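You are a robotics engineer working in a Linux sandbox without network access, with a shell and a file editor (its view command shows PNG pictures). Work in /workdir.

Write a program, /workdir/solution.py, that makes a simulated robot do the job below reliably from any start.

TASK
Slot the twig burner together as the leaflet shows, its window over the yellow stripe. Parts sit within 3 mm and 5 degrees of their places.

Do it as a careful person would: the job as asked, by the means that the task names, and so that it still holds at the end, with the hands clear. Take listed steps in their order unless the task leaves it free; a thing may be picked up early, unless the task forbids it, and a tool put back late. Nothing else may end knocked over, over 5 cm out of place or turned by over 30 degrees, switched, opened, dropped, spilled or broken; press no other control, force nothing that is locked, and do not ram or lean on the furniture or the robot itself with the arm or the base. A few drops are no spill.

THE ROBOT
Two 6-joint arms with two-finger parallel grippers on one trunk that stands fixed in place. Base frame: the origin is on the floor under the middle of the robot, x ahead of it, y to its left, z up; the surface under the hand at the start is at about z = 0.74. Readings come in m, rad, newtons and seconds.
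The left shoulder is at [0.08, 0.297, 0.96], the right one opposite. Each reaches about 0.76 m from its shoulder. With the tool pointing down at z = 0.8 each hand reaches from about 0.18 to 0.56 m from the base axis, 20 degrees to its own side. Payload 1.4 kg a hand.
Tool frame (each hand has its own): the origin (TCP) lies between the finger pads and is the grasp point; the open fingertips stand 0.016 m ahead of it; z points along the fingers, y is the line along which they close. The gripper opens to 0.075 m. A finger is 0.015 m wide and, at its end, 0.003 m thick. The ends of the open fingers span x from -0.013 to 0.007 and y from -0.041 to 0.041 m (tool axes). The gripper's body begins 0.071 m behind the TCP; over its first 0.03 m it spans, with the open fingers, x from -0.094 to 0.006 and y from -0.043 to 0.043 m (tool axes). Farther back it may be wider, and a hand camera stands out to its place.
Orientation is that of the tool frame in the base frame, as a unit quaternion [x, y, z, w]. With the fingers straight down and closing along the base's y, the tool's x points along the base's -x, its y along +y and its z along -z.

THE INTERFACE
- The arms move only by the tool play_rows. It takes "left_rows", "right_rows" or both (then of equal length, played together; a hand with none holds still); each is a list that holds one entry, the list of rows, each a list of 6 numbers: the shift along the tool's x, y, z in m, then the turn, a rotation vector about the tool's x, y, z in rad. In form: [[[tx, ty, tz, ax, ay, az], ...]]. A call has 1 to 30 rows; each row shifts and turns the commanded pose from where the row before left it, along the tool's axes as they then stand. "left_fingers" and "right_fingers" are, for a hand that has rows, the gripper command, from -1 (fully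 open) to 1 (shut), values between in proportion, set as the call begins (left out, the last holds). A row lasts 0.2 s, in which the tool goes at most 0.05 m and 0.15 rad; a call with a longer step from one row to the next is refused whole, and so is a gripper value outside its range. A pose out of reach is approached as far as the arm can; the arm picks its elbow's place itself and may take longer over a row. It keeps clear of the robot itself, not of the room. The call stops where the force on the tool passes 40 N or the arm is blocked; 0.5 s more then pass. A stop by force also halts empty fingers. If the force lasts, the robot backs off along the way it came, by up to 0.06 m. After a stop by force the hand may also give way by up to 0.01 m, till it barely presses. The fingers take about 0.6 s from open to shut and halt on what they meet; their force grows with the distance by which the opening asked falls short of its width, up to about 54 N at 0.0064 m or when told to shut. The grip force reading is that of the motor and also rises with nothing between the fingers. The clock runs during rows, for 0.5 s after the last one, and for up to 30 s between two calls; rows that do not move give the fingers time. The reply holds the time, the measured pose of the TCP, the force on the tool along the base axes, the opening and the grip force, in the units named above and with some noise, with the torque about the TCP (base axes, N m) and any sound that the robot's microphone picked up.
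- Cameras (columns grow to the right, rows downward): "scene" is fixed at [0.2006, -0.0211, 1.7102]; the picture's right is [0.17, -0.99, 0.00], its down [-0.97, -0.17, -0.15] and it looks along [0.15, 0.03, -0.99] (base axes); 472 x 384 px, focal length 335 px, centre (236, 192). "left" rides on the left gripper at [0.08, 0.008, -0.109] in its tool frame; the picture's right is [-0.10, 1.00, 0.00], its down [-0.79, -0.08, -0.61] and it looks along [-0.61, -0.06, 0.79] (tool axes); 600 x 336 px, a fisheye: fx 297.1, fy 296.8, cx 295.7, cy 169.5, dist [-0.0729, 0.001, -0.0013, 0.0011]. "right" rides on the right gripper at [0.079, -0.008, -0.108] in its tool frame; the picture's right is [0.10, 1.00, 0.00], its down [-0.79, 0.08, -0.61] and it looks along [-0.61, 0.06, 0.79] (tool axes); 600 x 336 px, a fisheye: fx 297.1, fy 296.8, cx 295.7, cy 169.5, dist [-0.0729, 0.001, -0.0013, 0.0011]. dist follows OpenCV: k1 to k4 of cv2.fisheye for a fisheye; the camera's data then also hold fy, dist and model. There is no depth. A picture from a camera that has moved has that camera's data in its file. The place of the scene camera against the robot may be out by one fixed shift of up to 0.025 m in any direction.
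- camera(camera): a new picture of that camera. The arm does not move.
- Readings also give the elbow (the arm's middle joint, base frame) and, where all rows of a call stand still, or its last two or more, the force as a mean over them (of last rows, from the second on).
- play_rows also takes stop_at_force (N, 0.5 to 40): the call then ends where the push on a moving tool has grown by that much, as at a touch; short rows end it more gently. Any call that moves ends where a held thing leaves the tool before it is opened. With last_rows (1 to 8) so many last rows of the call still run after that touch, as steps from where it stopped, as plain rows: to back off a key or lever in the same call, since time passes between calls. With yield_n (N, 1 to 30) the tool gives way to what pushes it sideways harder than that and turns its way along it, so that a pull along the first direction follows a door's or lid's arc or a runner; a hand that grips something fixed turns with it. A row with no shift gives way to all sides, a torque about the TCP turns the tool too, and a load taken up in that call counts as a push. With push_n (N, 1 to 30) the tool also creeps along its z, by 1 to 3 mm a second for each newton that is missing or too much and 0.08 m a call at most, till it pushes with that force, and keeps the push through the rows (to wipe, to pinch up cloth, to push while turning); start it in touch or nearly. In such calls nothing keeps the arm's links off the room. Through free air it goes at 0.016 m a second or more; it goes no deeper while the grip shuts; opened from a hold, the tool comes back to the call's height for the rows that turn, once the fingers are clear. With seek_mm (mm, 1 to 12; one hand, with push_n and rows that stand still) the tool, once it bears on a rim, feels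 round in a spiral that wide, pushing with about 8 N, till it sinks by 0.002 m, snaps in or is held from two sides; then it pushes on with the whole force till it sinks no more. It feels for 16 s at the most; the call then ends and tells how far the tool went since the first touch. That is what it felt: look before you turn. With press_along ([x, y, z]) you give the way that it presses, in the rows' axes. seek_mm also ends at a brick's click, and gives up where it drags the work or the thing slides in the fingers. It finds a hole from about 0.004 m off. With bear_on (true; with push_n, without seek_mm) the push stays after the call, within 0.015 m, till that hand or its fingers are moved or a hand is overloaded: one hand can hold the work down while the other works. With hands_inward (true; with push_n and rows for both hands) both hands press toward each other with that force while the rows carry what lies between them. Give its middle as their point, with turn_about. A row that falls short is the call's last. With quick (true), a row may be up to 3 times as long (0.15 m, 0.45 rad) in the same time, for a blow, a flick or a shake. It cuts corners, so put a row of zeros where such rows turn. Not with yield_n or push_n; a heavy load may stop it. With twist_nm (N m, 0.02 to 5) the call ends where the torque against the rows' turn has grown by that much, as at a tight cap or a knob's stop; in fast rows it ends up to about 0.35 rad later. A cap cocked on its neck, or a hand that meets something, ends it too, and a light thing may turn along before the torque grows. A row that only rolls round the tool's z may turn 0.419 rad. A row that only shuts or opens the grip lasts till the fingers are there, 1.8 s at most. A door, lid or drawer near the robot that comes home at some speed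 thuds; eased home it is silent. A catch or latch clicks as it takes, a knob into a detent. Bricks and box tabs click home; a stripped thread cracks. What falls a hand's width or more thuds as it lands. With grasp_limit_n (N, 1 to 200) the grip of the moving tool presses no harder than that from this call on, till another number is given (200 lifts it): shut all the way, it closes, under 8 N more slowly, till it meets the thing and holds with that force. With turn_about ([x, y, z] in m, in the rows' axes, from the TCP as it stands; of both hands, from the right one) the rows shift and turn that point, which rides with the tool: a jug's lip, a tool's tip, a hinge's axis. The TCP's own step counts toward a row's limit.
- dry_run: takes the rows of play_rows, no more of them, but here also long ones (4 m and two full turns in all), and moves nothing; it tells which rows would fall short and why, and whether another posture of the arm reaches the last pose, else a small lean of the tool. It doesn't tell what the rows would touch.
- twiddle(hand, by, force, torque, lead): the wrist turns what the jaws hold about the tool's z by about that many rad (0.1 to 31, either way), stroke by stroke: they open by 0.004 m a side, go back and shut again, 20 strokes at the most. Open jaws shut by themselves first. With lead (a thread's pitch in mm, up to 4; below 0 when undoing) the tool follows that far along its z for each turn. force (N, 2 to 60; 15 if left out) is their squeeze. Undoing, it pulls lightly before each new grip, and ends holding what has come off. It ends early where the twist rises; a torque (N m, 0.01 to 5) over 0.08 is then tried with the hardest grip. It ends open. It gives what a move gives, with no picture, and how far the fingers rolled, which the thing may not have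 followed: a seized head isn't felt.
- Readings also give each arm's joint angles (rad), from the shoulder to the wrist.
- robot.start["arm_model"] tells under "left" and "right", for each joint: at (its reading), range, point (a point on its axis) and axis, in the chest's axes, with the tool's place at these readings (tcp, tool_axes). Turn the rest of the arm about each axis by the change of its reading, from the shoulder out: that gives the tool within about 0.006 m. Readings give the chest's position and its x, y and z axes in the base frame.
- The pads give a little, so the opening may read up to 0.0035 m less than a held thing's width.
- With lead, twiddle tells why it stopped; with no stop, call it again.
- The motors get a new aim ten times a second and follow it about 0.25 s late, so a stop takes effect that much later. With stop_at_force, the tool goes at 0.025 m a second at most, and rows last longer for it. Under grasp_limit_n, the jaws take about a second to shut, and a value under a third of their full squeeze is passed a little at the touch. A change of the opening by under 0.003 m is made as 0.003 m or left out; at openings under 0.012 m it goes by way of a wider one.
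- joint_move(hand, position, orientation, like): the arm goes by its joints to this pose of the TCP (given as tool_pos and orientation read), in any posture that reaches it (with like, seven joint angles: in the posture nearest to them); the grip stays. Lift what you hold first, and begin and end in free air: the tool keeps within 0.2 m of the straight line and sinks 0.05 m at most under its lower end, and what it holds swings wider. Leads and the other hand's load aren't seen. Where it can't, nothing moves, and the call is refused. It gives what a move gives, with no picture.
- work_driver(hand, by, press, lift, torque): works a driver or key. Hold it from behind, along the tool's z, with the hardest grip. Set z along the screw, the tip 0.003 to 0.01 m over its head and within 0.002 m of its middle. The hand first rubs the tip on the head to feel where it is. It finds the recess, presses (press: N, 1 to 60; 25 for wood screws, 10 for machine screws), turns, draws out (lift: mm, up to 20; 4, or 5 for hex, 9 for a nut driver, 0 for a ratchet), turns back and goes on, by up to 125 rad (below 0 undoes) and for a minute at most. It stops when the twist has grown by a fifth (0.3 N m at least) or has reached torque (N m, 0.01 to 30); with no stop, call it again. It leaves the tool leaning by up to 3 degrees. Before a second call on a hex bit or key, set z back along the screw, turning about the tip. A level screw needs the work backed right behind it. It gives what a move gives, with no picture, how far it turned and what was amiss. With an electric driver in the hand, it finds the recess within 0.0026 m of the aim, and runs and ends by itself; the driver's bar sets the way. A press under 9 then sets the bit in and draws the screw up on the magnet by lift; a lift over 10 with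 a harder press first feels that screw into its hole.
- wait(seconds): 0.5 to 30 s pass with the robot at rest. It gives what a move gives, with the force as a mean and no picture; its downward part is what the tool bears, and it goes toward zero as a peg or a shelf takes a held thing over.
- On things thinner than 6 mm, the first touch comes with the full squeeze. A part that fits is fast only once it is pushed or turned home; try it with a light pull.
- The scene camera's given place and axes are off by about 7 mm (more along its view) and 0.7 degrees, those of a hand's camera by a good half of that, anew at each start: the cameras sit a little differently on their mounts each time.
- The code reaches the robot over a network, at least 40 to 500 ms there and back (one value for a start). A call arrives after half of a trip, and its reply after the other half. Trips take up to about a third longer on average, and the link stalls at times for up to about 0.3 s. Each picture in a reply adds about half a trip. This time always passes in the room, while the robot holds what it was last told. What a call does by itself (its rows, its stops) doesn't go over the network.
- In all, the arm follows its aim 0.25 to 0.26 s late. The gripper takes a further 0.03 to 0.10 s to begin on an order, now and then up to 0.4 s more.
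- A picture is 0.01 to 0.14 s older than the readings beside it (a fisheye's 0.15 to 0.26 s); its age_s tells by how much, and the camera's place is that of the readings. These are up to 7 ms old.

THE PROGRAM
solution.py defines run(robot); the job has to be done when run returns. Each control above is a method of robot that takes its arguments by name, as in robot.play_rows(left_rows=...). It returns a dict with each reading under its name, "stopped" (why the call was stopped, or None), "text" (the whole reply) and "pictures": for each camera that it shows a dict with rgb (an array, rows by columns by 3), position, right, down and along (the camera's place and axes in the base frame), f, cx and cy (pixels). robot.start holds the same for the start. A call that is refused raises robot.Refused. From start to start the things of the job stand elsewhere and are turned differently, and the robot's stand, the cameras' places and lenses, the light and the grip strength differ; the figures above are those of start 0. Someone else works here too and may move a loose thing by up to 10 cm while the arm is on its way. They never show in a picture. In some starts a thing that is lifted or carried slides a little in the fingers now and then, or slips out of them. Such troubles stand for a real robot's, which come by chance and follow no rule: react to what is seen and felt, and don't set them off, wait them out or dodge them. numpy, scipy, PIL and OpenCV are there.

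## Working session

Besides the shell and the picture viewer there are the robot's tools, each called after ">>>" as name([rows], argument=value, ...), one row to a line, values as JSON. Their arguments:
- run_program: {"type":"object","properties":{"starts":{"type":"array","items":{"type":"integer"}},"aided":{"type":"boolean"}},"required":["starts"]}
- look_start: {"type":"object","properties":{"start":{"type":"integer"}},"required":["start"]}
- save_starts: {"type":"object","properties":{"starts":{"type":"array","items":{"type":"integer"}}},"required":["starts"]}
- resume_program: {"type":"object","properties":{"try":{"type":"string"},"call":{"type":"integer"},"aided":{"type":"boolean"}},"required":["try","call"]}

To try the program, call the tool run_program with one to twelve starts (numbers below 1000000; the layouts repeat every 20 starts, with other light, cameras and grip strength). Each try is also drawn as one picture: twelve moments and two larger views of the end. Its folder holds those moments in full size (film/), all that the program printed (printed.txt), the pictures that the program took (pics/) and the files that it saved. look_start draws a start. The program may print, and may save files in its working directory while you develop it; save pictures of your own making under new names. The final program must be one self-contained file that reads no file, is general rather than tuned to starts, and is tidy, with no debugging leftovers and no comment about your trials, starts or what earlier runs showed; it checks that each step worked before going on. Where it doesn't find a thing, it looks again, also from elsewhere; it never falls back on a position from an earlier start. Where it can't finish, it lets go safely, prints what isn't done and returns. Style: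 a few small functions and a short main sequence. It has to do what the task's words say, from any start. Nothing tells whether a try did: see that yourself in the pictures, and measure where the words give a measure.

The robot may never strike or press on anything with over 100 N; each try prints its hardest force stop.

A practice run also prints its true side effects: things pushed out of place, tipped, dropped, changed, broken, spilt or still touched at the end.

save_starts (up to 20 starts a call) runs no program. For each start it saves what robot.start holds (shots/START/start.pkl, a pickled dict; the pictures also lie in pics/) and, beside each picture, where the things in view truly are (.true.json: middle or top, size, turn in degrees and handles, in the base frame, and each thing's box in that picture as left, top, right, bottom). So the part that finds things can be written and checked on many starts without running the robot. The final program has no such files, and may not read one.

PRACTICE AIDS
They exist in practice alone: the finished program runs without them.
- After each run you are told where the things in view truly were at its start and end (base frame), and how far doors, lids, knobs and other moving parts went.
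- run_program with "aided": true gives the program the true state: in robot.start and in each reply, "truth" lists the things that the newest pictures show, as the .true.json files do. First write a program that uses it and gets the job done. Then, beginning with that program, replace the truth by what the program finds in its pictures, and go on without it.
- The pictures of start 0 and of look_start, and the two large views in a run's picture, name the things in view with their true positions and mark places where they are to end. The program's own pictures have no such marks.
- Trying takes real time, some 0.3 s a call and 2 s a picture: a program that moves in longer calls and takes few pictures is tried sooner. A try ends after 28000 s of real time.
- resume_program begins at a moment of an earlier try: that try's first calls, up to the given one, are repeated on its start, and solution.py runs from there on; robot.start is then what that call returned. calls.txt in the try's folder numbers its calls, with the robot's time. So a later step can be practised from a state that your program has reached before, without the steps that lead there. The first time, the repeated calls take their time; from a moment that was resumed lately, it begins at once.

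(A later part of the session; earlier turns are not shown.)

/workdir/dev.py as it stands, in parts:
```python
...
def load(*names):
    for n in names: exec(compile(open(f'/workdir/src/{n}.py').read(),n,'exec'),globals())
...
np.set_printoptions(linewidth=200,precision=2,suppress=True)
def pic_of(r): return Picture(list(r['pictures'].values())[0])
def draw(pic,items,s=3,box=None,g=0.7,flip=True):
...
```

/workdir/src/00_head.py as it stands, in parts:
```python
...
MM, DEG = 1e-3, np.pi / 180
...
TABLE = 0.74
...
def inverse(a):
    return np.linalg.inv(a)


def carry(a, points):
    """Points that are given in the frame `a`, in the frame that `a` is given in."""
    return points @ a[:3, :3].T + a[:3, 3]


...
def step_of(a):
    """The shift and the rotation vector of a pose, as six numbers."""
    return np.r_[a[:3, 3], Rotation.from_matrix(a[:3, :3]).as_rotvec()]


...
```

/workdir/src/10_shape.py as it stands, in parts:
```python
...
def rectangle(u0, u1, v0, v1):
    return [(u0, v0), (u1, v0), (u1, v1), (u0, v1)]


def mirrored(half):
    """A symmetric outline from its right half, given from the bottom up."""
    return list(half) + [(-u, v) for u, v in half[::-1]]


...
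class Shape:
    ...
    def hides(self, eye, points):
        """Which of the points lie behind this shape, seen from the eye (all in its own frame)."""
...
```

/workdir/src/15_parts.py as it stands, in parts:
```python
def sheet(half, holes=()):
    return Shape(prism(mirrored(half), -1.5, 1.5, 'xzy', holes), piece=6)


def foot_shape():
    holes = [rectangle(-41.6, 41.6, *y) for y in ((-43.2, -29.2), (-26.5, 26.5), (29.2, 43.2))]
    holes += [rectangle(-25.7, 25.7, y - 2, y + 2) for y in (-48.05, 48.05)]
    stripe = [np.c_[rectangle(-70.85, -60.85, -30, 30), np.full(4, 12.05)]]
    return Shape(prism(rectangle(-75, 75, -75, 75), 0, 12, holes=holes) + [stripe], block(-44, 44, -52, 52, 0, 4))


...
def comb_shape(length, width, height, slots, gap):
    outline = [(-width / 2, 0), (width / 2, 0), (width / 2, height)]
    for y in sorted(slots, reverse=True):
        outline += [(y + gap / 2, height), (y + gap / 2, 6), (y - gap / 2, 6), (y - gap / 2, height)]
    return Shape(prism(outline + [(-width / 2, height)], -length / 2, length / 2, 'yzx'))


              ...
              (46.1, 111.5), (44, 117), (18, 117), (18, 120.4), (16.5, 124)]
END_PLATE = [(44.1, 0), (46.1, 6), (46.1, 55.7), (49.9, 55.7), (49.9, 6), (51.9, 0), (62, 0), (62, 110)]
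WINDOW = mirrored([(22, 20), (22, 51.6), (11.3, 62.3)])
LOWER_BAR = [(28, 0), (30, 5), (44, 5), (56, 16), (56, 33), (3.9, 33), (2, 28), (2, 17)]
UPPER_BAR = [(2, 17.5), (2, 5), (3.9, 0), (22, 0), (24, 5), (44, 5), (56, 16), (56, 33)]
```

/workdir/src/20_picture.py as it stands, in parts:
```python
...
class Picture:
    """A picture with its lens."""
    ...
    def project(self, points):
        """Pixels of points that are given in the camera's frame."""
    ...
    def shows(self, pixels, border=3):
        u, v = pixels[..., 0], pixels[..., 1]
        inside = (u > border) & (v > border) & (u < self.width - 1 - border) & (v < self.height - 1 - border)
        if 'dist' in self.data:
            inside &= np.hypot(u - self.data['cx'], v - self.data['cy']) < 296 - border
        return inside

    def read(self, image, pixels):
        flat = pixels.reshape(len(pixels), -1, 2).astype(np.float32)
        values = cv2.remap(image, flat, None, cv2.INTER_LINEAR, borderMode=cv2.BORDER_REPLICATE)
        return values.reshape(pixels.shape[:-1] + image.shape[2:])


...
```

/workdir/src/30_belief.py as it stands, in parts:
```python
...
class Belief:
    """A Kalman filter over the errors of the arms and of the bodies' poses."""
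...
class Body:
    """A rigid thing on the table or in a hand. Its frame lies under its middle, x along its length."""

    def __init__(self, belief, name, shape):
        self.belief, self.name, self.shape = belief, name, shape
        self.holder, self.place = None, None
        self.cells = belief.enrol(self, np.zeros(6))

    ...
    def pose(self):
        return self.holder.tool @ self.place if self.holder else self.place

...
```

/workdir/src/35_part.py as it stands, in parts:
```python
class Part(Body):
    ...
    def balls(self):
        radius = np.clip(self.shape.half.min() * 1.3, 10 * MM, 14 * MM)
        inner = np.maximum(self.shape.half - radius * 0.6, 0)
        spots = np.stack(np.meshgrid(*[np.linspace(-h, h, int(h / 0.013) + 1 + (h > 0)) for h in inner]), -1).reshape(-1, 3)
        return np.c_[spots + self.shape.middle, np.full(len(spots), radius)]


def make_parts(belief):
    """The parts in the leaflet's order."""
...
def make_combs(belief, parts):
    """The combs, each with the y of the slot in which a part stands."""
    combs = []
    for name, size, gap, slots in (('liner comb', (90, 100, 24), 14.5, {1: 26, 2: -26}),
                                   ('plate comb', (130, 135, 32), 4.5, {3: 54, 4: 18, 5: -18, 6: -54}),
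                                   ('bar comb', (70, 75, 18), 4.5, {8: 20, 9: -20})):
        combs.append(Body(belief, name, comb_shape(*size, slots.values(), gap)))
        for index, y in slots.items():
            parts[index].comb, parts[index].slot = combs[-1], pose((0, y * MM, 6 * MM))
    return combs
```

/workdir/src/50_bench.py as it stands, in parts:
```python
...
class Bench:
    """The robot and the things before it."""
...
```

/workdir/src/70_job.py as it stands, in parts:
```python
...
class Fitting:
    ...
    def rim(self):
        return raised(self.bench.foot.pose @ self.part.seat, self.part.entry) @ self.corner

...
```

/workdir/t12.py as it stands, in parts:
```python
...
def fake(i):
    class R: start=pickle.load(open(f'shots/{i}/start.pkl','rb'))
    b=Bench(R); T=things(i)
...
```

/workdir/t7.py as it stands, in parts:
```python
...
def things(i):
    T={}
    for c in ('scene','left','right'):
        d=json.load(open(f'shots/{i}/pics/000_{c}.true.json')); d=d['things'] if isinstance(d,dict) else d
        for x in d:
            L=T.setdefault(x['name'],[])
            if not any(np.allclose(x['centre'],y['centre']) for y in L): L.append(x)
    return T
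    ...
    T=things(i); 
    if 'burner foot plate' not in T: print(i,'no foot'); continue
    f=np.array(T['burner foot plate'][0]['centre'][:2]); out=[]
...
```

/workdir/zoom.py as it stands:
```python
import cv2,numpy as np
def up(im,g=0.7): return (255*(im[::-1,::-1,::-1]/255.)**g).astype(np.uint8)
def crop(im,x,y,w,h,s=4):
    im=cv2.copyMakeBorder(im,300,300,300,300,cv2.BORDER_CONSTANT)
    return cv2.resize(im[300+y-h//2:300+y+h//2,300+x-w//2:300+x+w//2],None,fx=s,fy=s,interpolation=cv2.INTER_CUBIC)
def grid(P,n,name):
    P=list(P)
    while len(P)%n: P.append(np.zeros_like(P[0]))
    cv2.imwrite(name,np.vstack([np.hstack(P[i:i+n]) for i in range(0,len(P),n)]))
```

View /workdir/view/a.png

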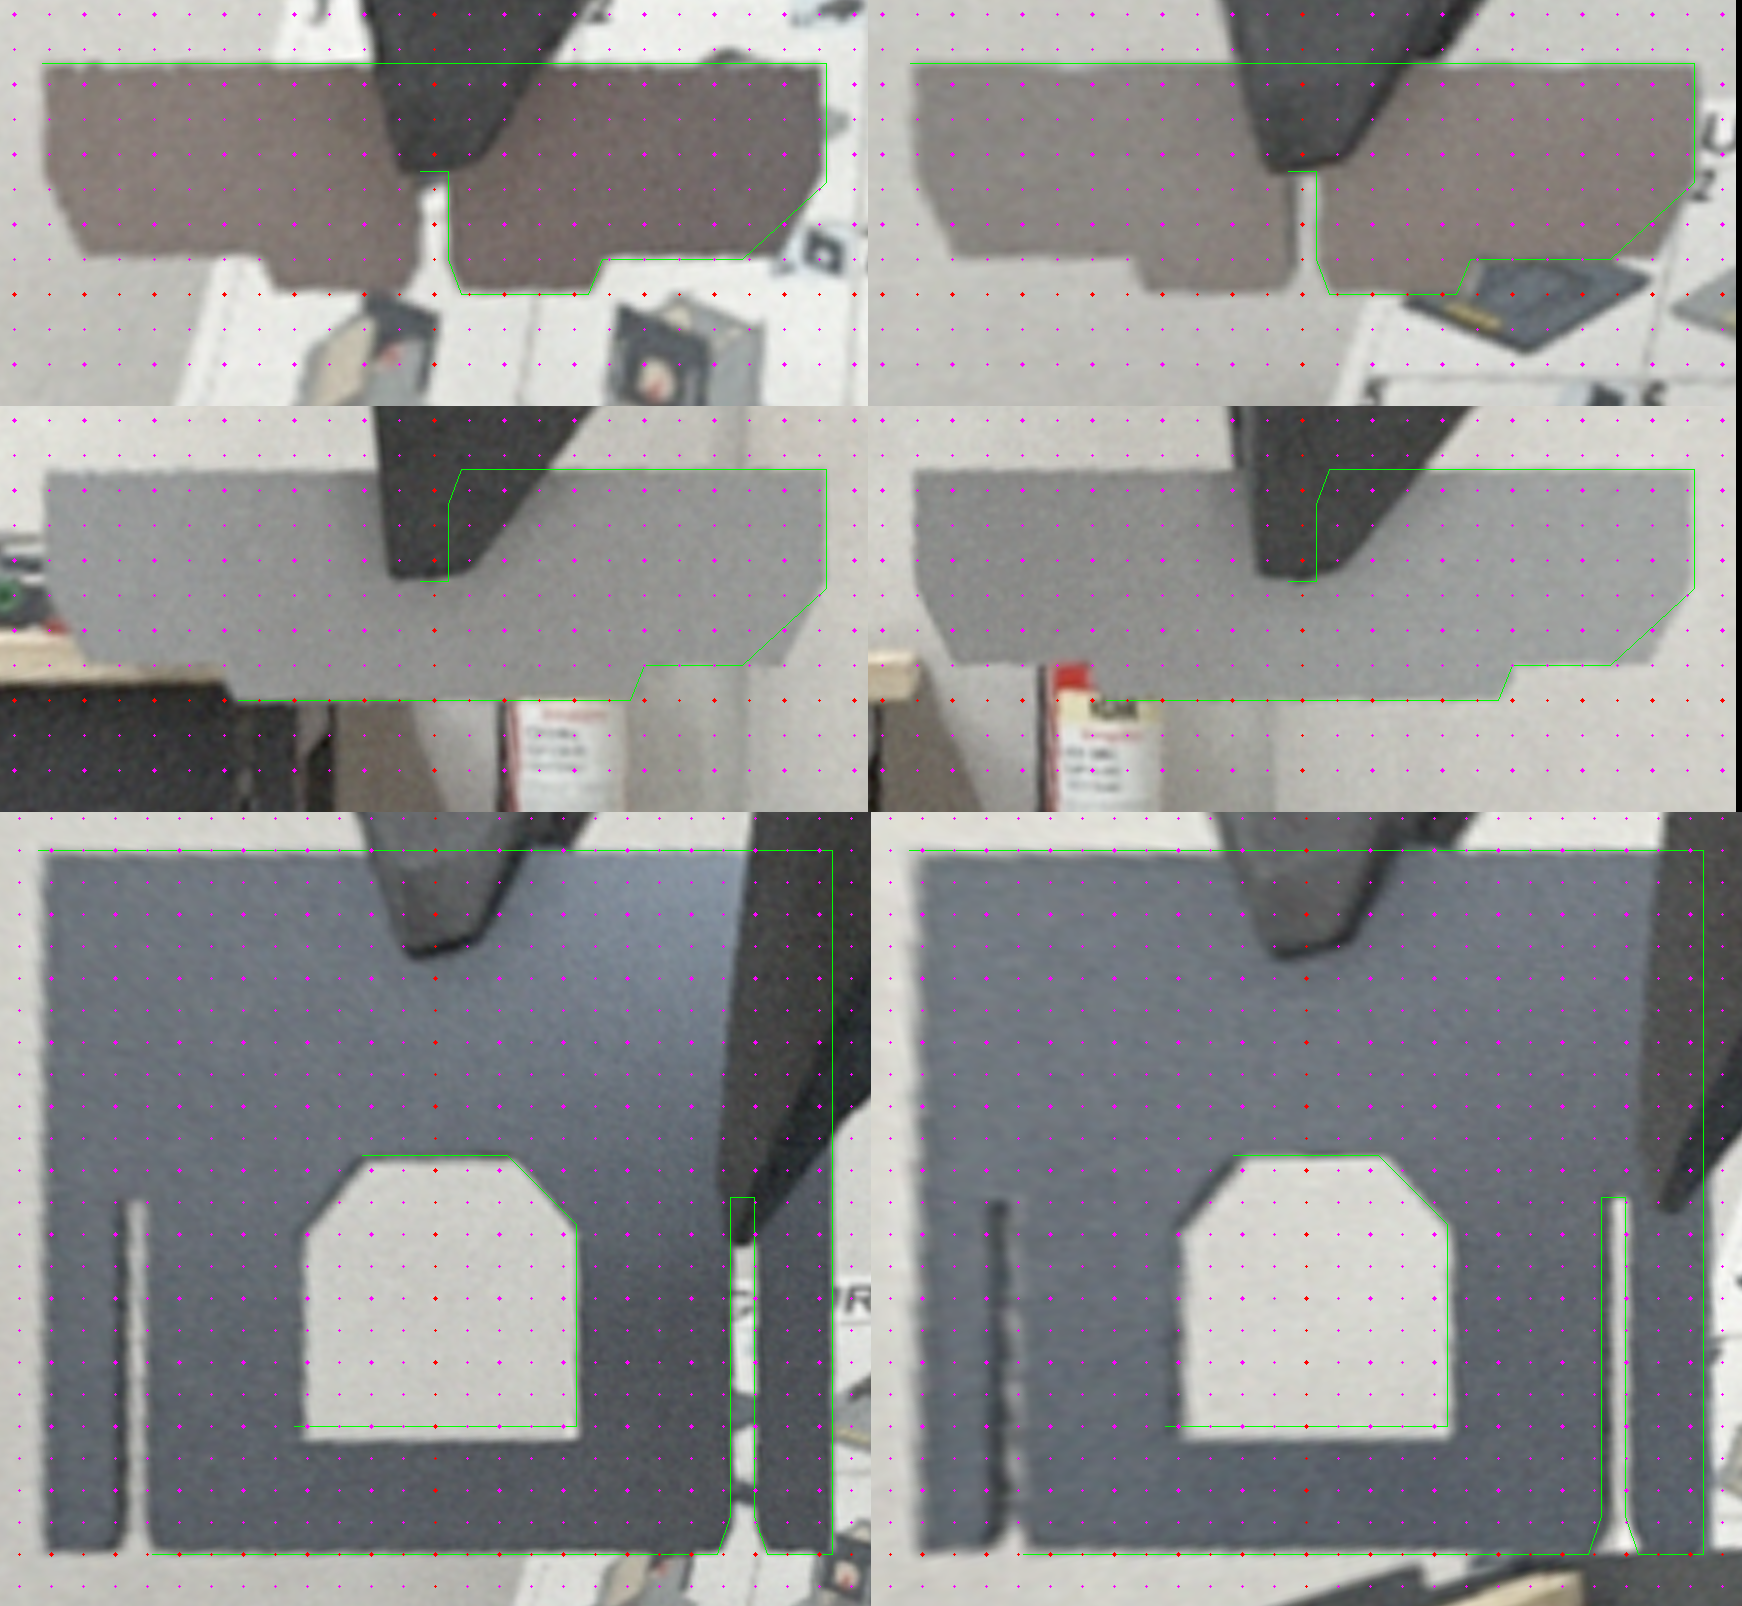

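```bash
cd /workdir && python3 - <<'E'
p='src/15_parts.py'; s=open(p).read()
s=s.replace("(46.1, 6), (46.1, 55.7), (49.9, 55.7), (49.9, 6)","(46.1, 5.5), (46.1, 55.3), (49.9, 55.3), (49.9, 5.5)").replace("mirrored([(22, 20), (22, 51.6), (11.3, 62.3)])","mirrored([(22, 18), (22, 51), (11, 62)])").replace("(44, 5), (56, 16)","(50, 5), (56, 17)").replace("[(2, 17.5), (2, 5)","[(2, 17), (2, 5)")
open(p,'w').write(s)
E
cat > src/55_search.py <<'E'


# ---------------------------------------------------------------- searching the table

CELL = 2.5 * MM
MAP = np.stack(np.meshgrid(np.arange(0.1, 0.8, CELL), np.arange(-0.52, 0.52, CELL), [TABLE], indexing='ij'), -1)[:, :, 0]


class Chart:
    """A picture laid out as maps of level planes over the table, leaving out what known shapes cover."""

    def __init__(self, picture, camera, covers):
        self.picture, self.back, self.levels = picture, inverse(camera), {}
        self.free = np.ones(picture.rgb.shape[:2], np.float32)
        for points in covers:
            points = carry(self.back, points)
            if np.any(points[:, 2] > 0.02):
                outline = cv2.convexHull(np.int32(picture.project(points[points[:, 2] > 0.02])))
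                cv2.fillConvexPoly(self.free, outline, 0)

    def level(self, height):
        """The tones at this height, where they count, and the direction of their edges as a doubled angle."""
        if height not in self.levels:
            points = carry(self.back, MAP + height * Z)
            pixels = self.picture.project(points)
            tones = self.picture.read(self.picture.tones, pixels)
            shown = self.picture.read(self.free, pixels) * self.picture.shows(pixels) * (points[..., 2] > 0)
            bright = cv2.GaussianBlur(tones[..., :1], (0, 0), 1.5)[..., None] + 6
            down, along = np.gradient(cv2.GaussianBlur(tones, (0, 0), 0.5), axis=(0, 1))
            slope = (down + 1j * along) / bright
            grain = (slope ** 2).sum(2) / ((np.abs(slope) ** 2).sum(2) + 0.06 ** 2) * shown
            self.levels[height] = tones, shown, cv2.GaussianBlur(np.dstack([grain.real, grain.imag]), (0, 0), 0.7)
        return self.levels[height]

    def warmth(self, height):
        """From 0 for grey or blue to 1 for wood or yellow."""
        tones, shown, _ = self.level(height)
        return np.clip(tones[..., 1] / (tones[..., 0] + 3) * 2.5 - 0.3, 0, 1) * shown

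    def scores(self, group, yaws):
        """How well the upper edges of a group of shapes fit the picture, for each turn and each place."""
        points, reaches = [], []
        for shape, place in group:
            seen = np.maximum(shape.normal[shape.face[shape.edge], 2], shape.normal[shape.beside[shape.edge], 2]) > 0.9
            for other, other_place in group:
                back = inverse(other_place)
                seen &= ~other.hides(carry(back, 2 * Z), carry(back @ place, shape.point))
            for share in (-2 / 3, 0, 2 / 3):
                points.append(carry(place, shape.point + share * shape.reach)[seen])
                reaches.append(shape.reach[seen] @ place[:3, :3].T)
        points, reaches = np.vstack(points), np.vstack(reaches) @ (1, 1j, 0)
        heights, spots = np.round(points[:, 2] / 0.008) * 0.008, points @ (1, 1j, 0) / CELL
        radius = int(np.abs(spots).max()) + 2
        result = np.zeros((len(yaws),) + MAP.shape[:2], np.float32)
        for k, turn in enumerate(np.exp(1j * np.array(yaws) * DEG)):
            for height in set(heights):
                here = heights == height
                cells = np.round(spots[here] * turn) + radius * (1 + 1j)
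                kernel = np.zeros((2 * radius + 1,) * 2, complex)
                np.add.at(kernel, (cells.real.astype(int), cells.imag.astype(int)), -(reaches[here] * turn) ** 2 / np.abs(reaches[here]))
                for grain, part in zip(cv2.split(self.level(height)[2]), (kernel.real, kernel.imag)):
                    result[k] += cv2.filter2D(np.float32(grain), -1, part, borderType=cv2.BORDER_CONSTANT)
        return result / np.abs(reaches).sum()
E
cat t7.py | head -20; ls shots | wc -l
cat > t19.py <<'E'
from dev import *
from t7 import things
B=Belief(); parts=make_parts(B); combs=make_combs(B,parts); foot=Body(B,'burner foot plate',foot_shape())
order=[foot,combs[1],combs[0],combs[2],parts[7],parts[0]]
ims=[]
for i in range(20):
    st=pickle.load(open(f'shots/{i}/start.pkl','rb')); pic=Picture(st['pictures']['scene']); T=things(i); ch=Chart(pic,pic.given,[]); out=[];t=time.time()
    for o in order:
        if o.name not in T: out.append('-'); continue
        group=[(o.shape,np.eye(4))]+[(p.shape,p.slot) for p in parts if p.comb is o]
        yaws=np.arange(-90,90,5); S=ch.scores(group,yaws); M=S.max(0); x=T[o.name][0]
        near=np.linalg.norm(MAP[...,:2]-x['centre'][:2],axis=2)<.05
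        a=np.unravel_index(np.where(near,M,-1).argmax(),M.shape); far=np.linalg.norm(MAP-MAP[a],axis=2)>.05
        d=(MAP[a][:2]-x['centre'][:2])/MM
        out.append(f"{M[a]:.2f}/{M[far].max():.2f} {d[0]:3.0f},{d[1]:3.0f},{(yaws[S[:,a[0],a[1]].argmax()]-x['yaw'])%180-90:3.0f}")
    print(i,*out,round(time.time()-t),sep=' | ')
    if i<4: ims+=[cv2.resize(np.uint8(255*ch.warmth(.016))[::-1,::-1],None,fx=1,fy=1)[...,None].repeat(3,2),np.ascontiguousarray(np.uint8(ch.picture.read(pic.rgb,pic.project(carry(ch.back,MAP))))[::-1,::-1,::-1])]
grid(ims,4,'view/a.png')
E
python3 t19.py
```

```text
from lib0 import *
import json,glob
np.set_printoptions(linewidth=200,precision=3,suppress=True)
st=pickle.load(open('shots/0/start.pkl','rb'))
K={s:Kin(st,s) for s in ('left','right')}

def things(i):
    T={}
    for c in ('scene','left','right'):
        d=json.load(open(f'shots/{i}/pics/000_{c}.true.json')); d=d['things'] if isinstance(d,dict) else d
        for x in d:
            L=T.setdefault(x['name'],[])
            if not any(np.allclose(x['centre'],y['centre']) for y in L): L.append(x)
    return T
def ok(side,pts,yaw,pitch):
    return min(K[side].ik(np.array(p),ori(yaw,pitch))[1] for p in pts)>0.08
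def rng_(side,A,ya,B,yb):
    g=[p for p in range(0,61,5) if ok(side,A,ya,p) and ok(side,B,yb,p)]
    return f'{g[0]}-{g[-1]}' if g else '--'
def wrap(a): return (a+90)%180-90
20
0 | 0.21/0.35 -30, 37,  0 | 0.32/0.32 -32,  3,  1 | 0.59/0.35 -32, 10,  1 | 0.58/0.56 -29,  6,  2 | 0.35/0.31 -30, 10,  2 | 0.45/0.32 -28,  9, -1 | 6
1 | 0.31/0.35 -20,  2,  0 | 0.37/0.32 -23, -2,  1 | 0.57/0.35 -21,  3, -1 | 0.60/0.60 -14,  3, -2 | 0.17/0.32 -16,  5,  1 | 0.50/0.38 -16,  5,  1 | 6
2 | 0.21/0.40   0, -3, 45 | 0.30/0.38   2,  7, -3 | 0.60/0.35   7,  7,  0 | 0.55/0.61   7,  5,  0 | 0.25/0.33   7,  8,  1 | 0.43/0.38   6,  5, -2 | 6
3 | 0.61/0.34   0, 25,  0 | 0.24/0.31  -1, 22,  0 | 0.55/0.32   0, 26, -1 | 0.40/0.54   5, 18, -2 | 0.31/0.34   4, 26, -1 | 0.48/0.33   4, 26,  3 | 6
4 | 0.62/0.41 -30, -0,  0 | 0.59/0.39 -31,  0,  0 | 0.30/0.42 -28,  2, -5 | 0.67/0.58 -31, -2,  3 | 0.45/0.30 -27, -4,  3 | 0.17/0.39 -46,  3,  2 | 6
5 | 0.18/0.40 -37, 32,-10 | 0.42/0.36  -4,  4,  0 | 0.61/0.42  -1,  4, -1 | 0.64/0.66   0,  7,  0 | 0.25/0.34  -0,  8,  0 | 0.43/0.37  -2,  7, -3 | 6
6 | 0.68/0.39 -30, -3,  0 | 0.46/0.37 -33, -3, -1 | - | 0.53/0.60 -29, -2, -3 | 0.48/0.38 -28, -2, -1 | 0.52/0.34 -29, -2, -1 | 5
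7 | - | - | 0.63/0.42 -20, 14, -1 | 0.57/0.65 -13,  9,  0 | 0.46/0.38 -17, 18,  2 | 0.49/0.37 -17, 14,  2 | 4
8 | 0.59/0.42 -20,  5,  0 | 0.42/0.38 -20,  1,  3 | 0.60/0.36 -19,  7,  3 | 0.48/0.61 -16,  3,  0 | 0.46/0.36 -16,  8,  3 | 0.50/0.32 -15,  7,  0 | 7
9 | 0.37/0.36   8, 12,  0 | 0.46/0.29   4,  8,  2 | 0.58/0.40   8, 16,  2 | 0.59/0.62  12, 10, -2 | 0.36/0.32  12, 14,  2 | 0.13/0.37 -38, 26, 23 | 7
10 | 0.60/0.37 -30, 12,  0 | 0.44/0.37 -33, 14, -2 | - | 0.53/0.63 -31, 13, -1 | 0.57/0.36 -25, 15, -1 | 0.60/0.37 -28, 15, -2 | 6
11 | - | - | - | 0.56/0.60  -8,  8,  3 | 0.57/0.34   4,  9, -1 | 0.52/0.35   3, 14,  4 | 2
12 | 0.70/0.38 -12,  5,  0 | 0.39/0.35 -11,  8,  1 | 0.53/0.37 -14,  9, -1 | 0.55/0.49 -10,  7,  2 | 0.53/0.36 -10,  9,  0 | 0.62/0.36 -10,  7, -3 | 6
13 | 0.63/0.38 -12, -0,  0 | 0.38/0.38  -7,  5, -3 | - | 0.37/0.69  16, 17, 19 | 0.55/0.36  -9, -2, -2 | 0.47/0.34 -13,  1,  2 | 5
14 | 0.31/0.34 -12,  7,  0 | 0.33/0.32 -17,  3, -1 | 0.51/0.37  -9, 10, -2 | 0.60/0.58  -9,  4, -2 | 0.16/0.28 -13,  6,-86 | 0.49/0.36   7, 13, -2 | 6
15 | 0.21/0.43  23,-33, 45 | 0.36/0.34  -6,  5, -1 | 0.59/0.31  -8, -0,  0 | 0.61/0.63  -6,  2,  0 | 0.59/0.35  -4,  2,  1 | 0.52/0.38  -6,  0,  0 | 6
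16 | 0.30/0.37 -32, 17,  0 | 0.49/0.37 -34, 11, -2 | 0.61/0.36 -37, 15, -2 | 0.56/0.65 -28, 18, -1 | 0.42/0.34 -32, 19, -1 | 0.51/0.42 -30, 18,  2 | 6
17 | 0.67/0.37  10, 22,  0 | 0.38/0.33  13, 22,  2 | 0.51/0.35  10, 23,  1 | 0.52/0.54  14, 22, -2 | 0.49/0.34  13, 25, -2 | 0.45/0.34  10, 24,  1 | 6
18 | 0.63/0.36 -25, -0,  0 | 0.20/0.31 -17, -6, 84 | 0.43/0.31 -23,  1, -1 | 0.34/0.43 -44,-12,-79 | 0.46/0.37 -21,  2,  1 | 0.50/0.29 -26,  4, -1 | 6
19 | 0.68/0.40  13, 10,  0 | 0.62/0.39  10,  7,  1 | 0.51/0.43  10, 13, -1 | 0.61/0.60  16,  7,  0 | 0.41/0.35  15, 15,  2 | 0.54/0.36  17, 12,  1 | 7
```

View /workdir/view/a.png

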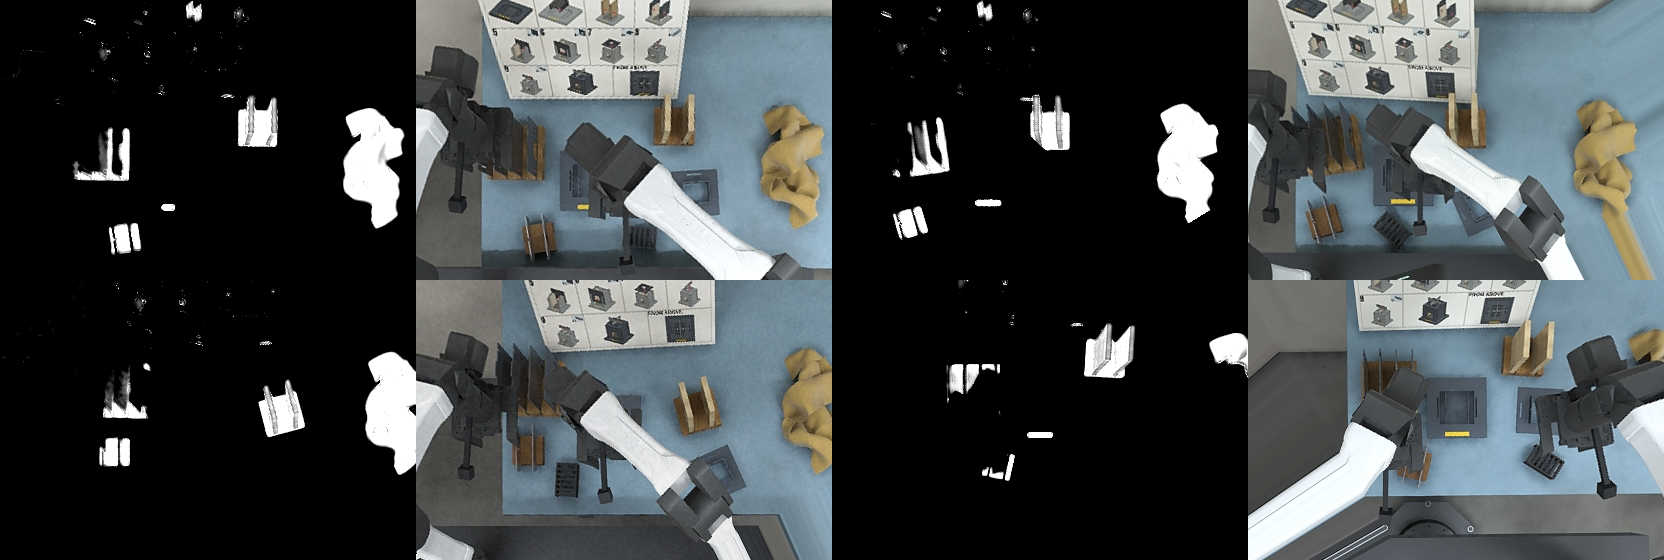

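```bash
cd /workdir && python3 - <<'E'
from t7 import things
print(things(0)['leaflet'], things(3)['leaflet'])
p='src/55_search.py'; s=open(p).read()
s=s.replace("np.arange(0.1, 0.8, CELL)","np.arange(0.12, 0.82, CELL)")
a=s.index('    def warmth'); 
s=s[:a]+'''    def warmth(self, patch, turn):
        """For each place, how much of a patch (x0, x1, y0, y1 in mm) round it is wooden or yellow."""
        tones, shown, _ = self.level(0.016)
        warm = np.clip(tones[..., 1] / (tones[..., 0] + 3) * 2.5 - 0.3, 0, 1) * shown
        spots = (np.linspace(*patch[:2], 40)[:, None] + 1j * np.linspace(*patch[2:], 40)).ravel() * MM
        return gathered(warm, spots * turn, 1 / len(spots))

    def find(self, body, riders):
        """The likeliest pose on the table of a body with the parts that stand in it, and how well it fits."""
        group = [(body.shape, np.eye(4))] + [(part.shape, part.slot) for part in riders]
        points, reaches = [], []
        for shape, place in group:
            seen = np.maximum(shape.normal[shape.face[shape.edge], 2], shape.normal[shape.beside[shape.edge], 2]) > 0.9
            for other, other_place in group:
                back = inverse(other_place)
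                seen &= ~other.hides(carry(back, 2 * Z), carry(back @ place, shape.point))
            points += [carry(place, shape.point + share * shape.reach)[seen] for share in (-2 / 3, 0, 2 / 3)]
            reaches += [shape.reach[seen]] * 3
        points, reaches = np.vstack(points), np.vstack(reaches) @ (1, 1j, 0)
        heights, half = np.round(points[:, 2] / 0.008) * 0.008, body.shape.half / MM
        best = (-1, None)
        for yaw in np.arange(-180, 180, 5) if body.stripe else np.arange(-90, 90, 5):
            turn = np.exp(1j * yaw * DEG)
            score = np.minimum(self.warmth((-half[0], half[0], -half[1], half[1]), turn), 0.3) * (1 if body.wooden else -1)
            score += 0.3 * self.warmth(body.stripe, turn) - 0.3 if body.stripe else -0.3 * body.wooden
            normals = -(reaches * turn) ** 2 / np.abs(reaches) / np.abs(reaches).sum()
            for height in set(heights):
                here, grain = heights == height, self.level(height)[2]
                spots = points[here] @ (1, 1j, 0) * turn
                score += gathered(grain[..., 0], spots, normals[here].real) + gathered(grain[..., 1], spots, normals[here].imag)
            if score.max() > best[0]:
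                best = score.max(), pose(MAP.reshape(-1, 3)[score.argmax()], yaw * DEG * Z)
        return best

    def leaflet(self):
        """The middle of the leaflet's lower edge, with y along that edge."""
        tones, shown, _ = self.level(0)
        far = (MAP[..., 0] > 0.45) & (shown > 0.5)
        pale = tones[..., 0] - 3 * np.abs(tones[..., 1] - 0.03 * tones[..., 0])
        white = np.uint8(far & (pale > 0.65 * np.percentile(pale[far], 92)))
        white = cv2.morphologyEx(white, cv2.MORPH_OPEN, np.ones((3, 3)))
        white = cv2.morphologyEx(white, cv2.MORPH_CLOSE, np.ones((5, 5)))
        labels, sizes = cv2.connectedComponentsWithStats(white)[1:3]
        spots = MAP[labels == 1 + sizes[1:, 4].argmax()][:, :2] @ (1, 1j)
        rims = []
        for yaw in np.arange(-30, 30.1, 1) * DEG:
            turned = spots * np.exp(-1j * yaw)
            front = np.percentile(turned.real, 0.5)
            near = turned.imag[turned.real < front + 0.012]
            rims.append((len(near), yaw, (front + 1j * (near.min() + near.max()) / 2) * np.exp(1j * yaw)))
        _, yaw, middle = max(rims, key=lambda rim: rim[0])
        return pose((middle.real, middle.imag, TABLE), yaw * Z)


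def gathered(image, spots, weights):
    """For each cell of a map, the weighted sum of the map at these spots (x + iy) round it."""
    radius = int(np.abs(spots).max() / CELL) + 2
    cells, kernel = np.round(spots / CELL) + radius * (1 + 1j), np.zeros((2 * radius + 1,) * 2, np.float32)
    np.add.at(kernel, (cells.real.astype(int), cells.imag.astype(int)), weights)
    return cv2.filter2D(np.float32(image), -1, kernel, borderType=cv2.BORDER_CONSTANT)
'''
open(p,'w').write(s)
p='src/30_belief.py'; s=open(p).read()
s=s.replace('''    def __init__(self, belief, name, shape):
        self.belief, self.name, self.shape = belief, name, shape
''','''    def __init__(self, belief, name, shape, wooden=False, stripe=None):
        self.belief, self.name, self.shape, self.wooden, self.stripe = belief, name, shape, wooden, stripe
''')
open(p,'w').write(s)
p='src/35_part.py'; s=open(p).read()
s=s.replace("comb_shape(*size, slots.values(), gap)))","comb_shape(*size, slots.values(), gap), wooden=True))")
open(p,'w').write(s)
p='src/15_parts.py'; s=open(p).read()
s=s.replace("rectangle(-70.85, -60.85, -30, 30)","rectangle(*STRIPE)").replace("\ndef sheet(","\nSTRIPE = (-70.85, -60.85, -30, 30)\n\n\ndef sheet(")
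open(p,'w').write(s)
p='src/50_bench.py'; s=open(p).read()
s=s.replace("foot_shape())","foot_shape(), stripe=STRIPE)")
open(p,'w').write(s)
E
cat > t19.py <<'E'
from dev import *
from t7 import things
for i in range(20):
    class R: start=pickle.load(open(f'shots/{i}/start.pkl','rb'))
    b=Bench(R); pic=Picture(R.start['pictures']['scene']); T=things(i); out=[];t=time.time()
    cov=[(ball[:3]+ball[3]*np.vstack([np.eye(3),-np.eye(3)])) for a in b.arms for ball in a.balls(a.angles,.075)]
    L=Chart(pic,pic.given,cov).leaflet(); x=T['leaflet'][0]; d=carry(inverse(L),np.array(x['centre']))/MM
    out.append(f"L {d[0]:.0f},{d[1]:.0f},{step_of(L)[5]/DEG-x['yaw']-90:.0f}")
    cov=[carry(L,np.array([(.01,-.21,0),(.01,.21,0),(.11,.21,.26),(.11,-.21,.26)]))]
    for o in [b.foot,b.combs[1],b.combs[0],b.combs[2],b.parts[7],b.parts[0]]:
        n='burner foot plate' if o is b.foot else o.name
        if n not in T: out.append('-'); continue
        riders=[p for p in b.parts if p.comb is o]; ch=Chart(pic,pic.given,cov); s,P=ch.find(o,riders); x=T[n][0]
        d=(P[:2,3]-x['centre'][:2])/MM
        if np.abs(d).max()<45: cov+=[carry(P,o.shape.a)]+[carry(P@p.slot,p.shape.a) for p in riders]
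        s2=Chart(pic,pic.given,cov).find(o,riders)[0] if i%4==0 else 0
        out.append(f"{s:.2f}/{s2:.2f} {d[0]:3.0f},{d[1]:3.0f},{(step_of(P)[5]/DEG-x['yaw'])%180-90:3.0f}")
    print(i,*out,round(time.time()-t),sep=' | ')
E
python3 t19.py
```

```text
Traceback (most recent call last):
  File "<stdin>", line 2, in <module>
KeyError: 'leaflet'
Traceback (most recent call last):
  File "/workdir/t19.py", line 7, in <module>
    L=Chart(pic,pic.given,cov).leaflet(); x=T['leaflet'][0]; d=carry(inverse(L),np.array(x['centre']))/MM
      ^^^^^^^^^^^^^^^^^^^^^^^^^^^^^^^^
AttributeError: 'Chart' object has no attribute 'leaflet'
```

```bash
cd /workdir && d=$(ls -td /tmp/bash_jobs.$UID/*/ | sed -n 2p); ls $d; grep -l "def gathered" -r /tmp/bash_jobs.$UID/ | head; grep -h -A0 -o '"name": "leaflet"[^}]*' shots/*/pics/000_scene.true.json | head -3; python3 -c "
from t7 import things
for i in range(20): print(i,things(i).get('leaflet',[{}])[0].get('centre'),end=' ')
print(things(4)['leaflet'])"
```

```text
build.py
cal.pkl
dev.py
devtail.py
exp1.py
exp2.py
exp3.py
exp4.py
exp5.py
exp_motion.py
footfits.pkl
fs.py
geo0.py
lg
lib0.py
pics
plot.py
rect.py
res.py
res2.py
runs
shots
show.py
solution.py
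src
st.py
start0
t1.py
t10.py
t11.py
t12.py
t13.py
t14.py
t15.py
t16.py
t17.py
t18.py
t19.py
t2.py
t3.py
t4.py
t5.py
t6.py
t7.py
t8.py
t9.py
view
zoom.py
"name": "leaflet", "centre": [0.678, 0.067, 0.873], "size": [0.42, 0.193, 0.265], "yaw": -90.0, "tilt": 0, "foot_top_z": [0.74, 1.005], "box": [145, 9, 322, 134]
--
"name": "leaflet", "centre": [0.665, 0.151, 0.873], "size": [0.42, 0.193, 0.265], "yaw": -93.0, "tilt": 0, "foot_top_z": [0.74, 1.005], "box": [201, 28, 385, 205]
0 [0.678, 0.067, 0.873] 1 [0.665, 0.151, 0.873] 2 None 3 None 4 [0.646, -0.034, 0.873] 5 [0.695, 0.074, 0.873] 6 [0.728, 0.017, 0.873] 7 None 8 None 9 [0.704, 0.063, 0.873] 10 None 11 None 12 None 13 None 14 [0.678, 0.037, 0.873] 15 [0.674, 0.025, 0.873] 16 None 17 [0.717, 0.01, 0.873] 18 None 19 None [{'name': 'leaflet', 'centre': [0.646, -0.034, 0.873], 'size': [0.42, 0.193, 0.265], 'yaw': -96.0, 'tilt': 0, 'foot_top_z': [0.74, 1.005], 'box': [92, 0, 329, 145]}]
```

```bash
cd /workdir && cat > /tmp/e.py <<'E'
p='src/55_search.py'; s=open(p).read()
s=s.replace("np.arange(0.1, 0.8, CELL)","np.arange(0.12, 0.82, CELL)")
a=s.index('    def warmth'); 
s=s[:a]+'''    def warmth(self, patch, turn):
        """For each place, how much of a patch (x0, x1, y0, y1 in mm) round it is wooden or yellow."""
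        tones, shown, _ = self.level(0.016)
        warm = np.clip(tones[..., 1] / (tones[..., 0] + 3) * 2.5 - 0.3, 0, 1) * shown
        spots = (np.linspace(*patch[:2], 40)[:, None] + 1j * np.linspace(*patch[2:], 40)).ravel() * MM
        return gathered(warm, spots * turn, 1 / len(spots))

    def find(self, body, riders):
        """How well a body with the parts that stand in it fits at best, and its pose on the table there."""
        points, reaches = upper_edges([(body.shape, np.eye(4))] + [(part.shape, part.slot) for part in riders])
        heights, half = np.round(points[:, 2] / 0.008) * 0.008, body.shape.half / MM
        best = (-1, None)
        for yaw in np.arange(-180, 180, 5) if body.stripe else np.arange(-90, 90, 5):
            turn = np.exp(1j * yaw * DEG)
            warm = np.minimum(self.warmth((-half[0], half[0], -half[1], half[1]), turn), 0.3)
            score = 0.3 * self.warmth(body.stripe, turn) - 0.25 if body.stripe else warm - 0.3 if body.wooden else -warm
            normals = -(reaches * turn) ** 2 / np.abs(reaches) / np.abs(reaches).sum()
            for height in set(heights):
                here, grain = heights == height, self.level(height)[2]
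                spots = points[here] @ (1, 1j, 0) * turn
                score += gathered(grain[..., 0], spots, normals[here].real) + gathered(grain[..., 1], spots, normals[here].imag)
            if score.max() > best[0]:
                best = score.max(), pose(MAP.reshape(-1, 3)[score.argmax()], yaw * DEG * Z)
        return best

    def leaflet(self):
        """The middle of the leaflet's lower edge, with y along that edge."""
        tones, shown, _ = self.level(0)
        far = (MAP[..., 0] > 0.45) & (shown > 0.5)
        pale = tones[..., 0] - 3 * np.abs(tones[..., 1] - 0.03 * tones[..., 0])
        white = np.uint8(far & (pale > 0.65 * np.percentile(pale[far], 92)))
        white = cv2.morphologyEx(cv2.morphologyEx(white, cv2.MORPH_OPEN, np.ones((2, 2))), cv2.MORPH_CLOSE, np.ones((5, 5)))
        labels, sizes = cv2.connectedComponentsWithStats(white)[1:3]
        spots = MAP[labels == 1 + sizes[1:, 4].argmax()][:, :2] @ (1, 1j)
        rims = []
        for yaw in np.arange(-30, 30.1, 1) * DEG:
            turned = spots * np.exp(-1j * yaw)
            front = np.percentile(turned.real, 0.5)
            near = turned.imag[turned.real < front + 0.012]
            rims.append((len(near), yaw, (front + 1j * (near.min() + near.max()) / 2) * np.exp(1j * yaw)))
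        _, yaw, middle = max(rims, key=lambda rim: rim[0])
        return pose((middle.real, middle.imag, TABLE), yaw * Z)


def upper_edges(group):
    """Points on the edges that a group of shapes shows from above, and the edges' directions as x + iy."""
    points, reaches = [], []
    for shape, place in group:
        seen = np.maximum(shape.normal[shape.face[shape.edge], 2], shape.normal[shape.beside[shape.edge], 2]) > 0.9
        for other, other_place in group:
            back = inverse(other_place)
            seen &= ~other.hides(carry(back, 2 * Z), carry(back @ place, shape.point))
        points += [carry(place, shape.point + share * shape.reach)[seen] for share in (-2 / 3, 0, 2 / 3)]
        reaches += [shape.reach[seen]] * 3
    return np.vstack(points), np.vstack(reaches) @ (1, 1j, 0)


def gathered(image, spots, weights):
    """For each cell of a map, the weighted sum of the map at these spots (x + iy) round it."""
    radius = int(np.abs(spots).max() / CELL) + 2
    cells, kernel = np.round(spots / CELL) + radius * (1 + 1j), np.zeros((2 * radius + 1,) * 2, np.float32)
    np.add.at(kernel, (cells.real.astype(int), cells.imag.astype(int)), weights)
    return cv2.filter2D(np.float32(image), -1, kernel, borderType=cv2.BORDER_CONSTANT)
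'''
open(p,'w').write(s)
p='src/30_belief.py'; s=open(p).read()
s=s.replace('''    def __init__(self, belief, name, shape):
        self.belief, self.name, self.shape = belief, name, shape
''','''    def __init__(self, belief, name, shape, wooden=False, stripe=None):
        self.belief, self.name, self.shape, self.wooden, self.stripe = belief, name, shape, wooden, stripe
''')
open(p,'w').write(s)
p='src/35_part.py'; s=open(p).read()
s=s.replace("comb_shape(*size, slots.values(), gap)))","comb_shape(*size, slots.values(), gap), wooden=True))")
open(p,'w').write(s)
p='src/15_parts.py'; s=open(p).read()
s=s.replace("rectangle(-70.85, -60.85, -30, 30)","rectangle(*STRIPE)").replace("\ndef sheet(","\nSTRIPE = (-70.85, -60.85, -30, 30)\n\n\ndef sheet(")
open(p,'w').write(s)
p='src/50_bench.py'; s=open(p).read()
s=s.replace("foot_shape())","foot_shape(), stripe=STRIPE)")
open(p,'w').write(s)
E
python3 /tmp/e.py; sed -i "s/; x=T\['leaflet'\]\[0\]; d=/; x=T.get('leaflet',[dict(centre=[.7,0,0],yaw=-90)])[0]; d=/" t19.py; python3 t19.py
```

```text
Traceback (most recent call last):
  File "/workdir/t19.py", line 5, in <module>
    b=Bench(R); pic=Picture(R.start['pictures']['scene']); T=things(i); out=[];t=time.time()
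  File "50_bench", line 14, in __init__
    c=col if not hasattr(e,'share') or e.share[k].sum()>0.4 else (0,0,255)
                                            ^^^^^^^^^^^^
  File "15_parts", line 8, in foot_shape
    def draw(pic,items,s=3,box=None,g=0.7,flip=True):
                                   ^^^^^^
NameError: name 'STRIPE' is not defined
```

```bash
cd /workdir && sed -i '1i STRIPE = (-70.85, -60.85, -30, 30)\n' src/15_parts.py && head -5 src/15_parts.py && python3 t19.py
```

```text
STRIPE = (-70.85, -60.85, -30, 30)

def sheet(half, holes=()):
    return Shape(prism(mirrored(half), -1.5, 1.5, 'xzy', holes), piece=6)

0 | L 121,-12,1 | 0.37/0.37 130,-205,  0 | 0.32/0.30 -32,  3,  1 | 0.59/0.35 -32, 10,  1 | 0.58/0.31 -29,  6,  2 | 0.35/0.26 -30, 10,  2 | 0.45/0.22 -28,  9, -1 | 16
1 | L 105,-70,2 | 0.37/0.00  63,152,  5 | 0.37/0.00 -23, -2,  1 | 0.57/0.00 -21,  3, -1 | 0.60/0.00 -14,  3, -2 | 0.26/0.00 -44,-110, 31 | 0.50/0.00 -16,  5,  1 | 8
2 | L 68,30,3 | 0.42/0.00  63,-203, 15 | 0.38/0.00 -43,-391, 17 | 0.60/0.00   7,  7,  0 | 0.55/0.00   7,  5,  0 | 0.29/0.00 -18,378, 66 | 0.43/0.00   6,  5, -2 | 8
3 | L 19,-39,1 | 0.65/0.00   0, 25,  0 | 0.31/0.00  92,-308,  0 | 0.55/0.00   0, 26, -1 | 0.54/0.00 222,125, 13 | 0.31/0.00   4, 26, -1 | 0.48/0.00   4, 26,  3 | 8
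4 | L 117,-50,0 | 0.66/0.45 -30, -0,  0 | 0.59/0.24 -31,  0,  0 | 0.39/0.39 -175,342,-20 | 0.67/0.39 -31, -2,  3 | 0.45/0.22 -27, -4,  3 | 0.24/0.24 317,591, 22 | 16
5 | L 91,26,0 | 0.40/0.00  73,162,  5 | 0.42/0.00  -4,  1,  0 | 0.61/0.00  -1,  4, -1 | 0.64/0.00   0,  7,  0 | 0.34/0.00 -33,215,-20 | 0.43/0.00  -2,  7, -3 | 8
6 | L 120,48,2 | 0.73/0.00 -30, -3,  0 | 0.46/0.00 -33, -3, -1 | - | 0.60/0.00 226,-299, 37 | 0.48/0.00 -28, -2, -1 | 0.52/0.00 -29, -2, -1 | 6
7 | L 47,-53,1 | - | - | 0.63/0.00 -20, 14, -1 | 0.57/0.00 -13,  9,  0 | 0.46/0.00 -17, 18,  2 | 0.49/0.00 -17, 14,  2 | 4
8 | L 88,-93,2 | 0.64/0.39 -20,  5,  0 | 0.42/0.38 -20,  1,  3 | 0.60/0.36 -19,  7,  3 | 0.48/0.36 -16,  3,  0 | 0.46/0.36 -16,  8,  3 | 0.50/0.23 -15,  7,  0 | 15
9 | L 80,-18,-2 | 0.39/0.00 103,157,  5 | 0.46/0.00   4,  8,  2 | 0.58/0.00   8, 16,  2 | 0.59/0.00  12, 10, -2 | 0.36/0.00  12, 14,  2 | 0.23/0.00 157, 54,-42 | 7
10 | L 44,-101,1 | 0.64/0.00 -30, 12,  0 | 0.44/0.00 -33, 14, -2 | - | 0.59/0.00 262,-267,  9 | 0.57/0.00 -25, 15, -1 | 0.60/0.00 -28, 15, -2 | 6
11 | L 63,-61,1 | - | - | - | 0.60/0.00 252,-322,-17 | 0.57/0.00   4,  9, -1 | 0.52/0.00   3, 14,  4 | 2
12 | L 120,-140,-7 | 0.75/0.41 -12,  5,  0 | 0.39/0.29 -11,  8,  1 | 0.49/0.33 -14,  9, -1 | 0.55/0.24 -10,  7,  2 | 0.53/0.35 -10,  9,  0 | 0.62/0.20 -10,  7, -3 | 15
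13 | L 39,-179,-4 | 0.68/0.00 -12, -0,  0 | 0.38/0.00  51,-388,  7 | - | 0.69/0.00 243,-371, 19 | 0.55/0.00  -9, -2, -2 | 0.47/0.00 -13,  1,  2 | 6
14 | L 101,-15,2 | 0.38/0.00  48,202,  0 | 0.33/0.00 -17,  3, -1 | 0.48/0.00  -9, 10, -2 | 0.60/0.00  -9,  4, -2 | 0.28/0.00 -140, 98, 59 | 0.49/0.00   7, 13, -2 | 7
15 | L 94,56,5 | 0.46/0.00 133,-145, 10 | 0.34/0.00 -36,-340, 14 | 0.59/0.00  -8, -0,  0 | 0.61/0.00  -6,  2,  0 | 0.59/0.00  -4,  2,  1 | 0.52/0.00  -6,  0,  0 | 7
16 | L 61,-19,-1 | 0.39/0.39  65,157,  0 | 0.49/0.37 -34, 11, -2 | 0.61/0.35 -37, 15, -2 | 0.56/0.32 -28, 18, -1 | 0.42/0.34 -32, 19, -1 | 0.51/0.42 -30, 18,  2 | 15
17 | L 81,-30,0 | 0.72/0.00  10, 22,  0 | 0.38/0.00  13, 22,  2 | 0.50/0.00  10, 23,  1 | 0.52/0.00  14, 22, -2 | 0.49/0.00  13, 25, -2 | 0.45/0.00  10, 24,  1 | 8
18 | L 92,-45,-3 | 0.68/0.00 -25, -0,  0 | 0.20/0.00 -17, -6, 84 | 0.38/0.00 -23,  1, -1 | 0.32/0.00 -94,231,-74 | 0.46/0.00 -21,  2,  1 | 0.50/0.00 -26,  4, -1 | 8
19 | L 62,-99,-7 | 0.72/0.00  13, 10,  0 | 0.62/0.00  10,  7,  1 | 0.51/0.00  10, 13, -1 | 0.61/0.00  16,  7,  0 | 0.41/0.00  15, 15,  2 | 0.54/0.00  17, 12,  1 | 8
```

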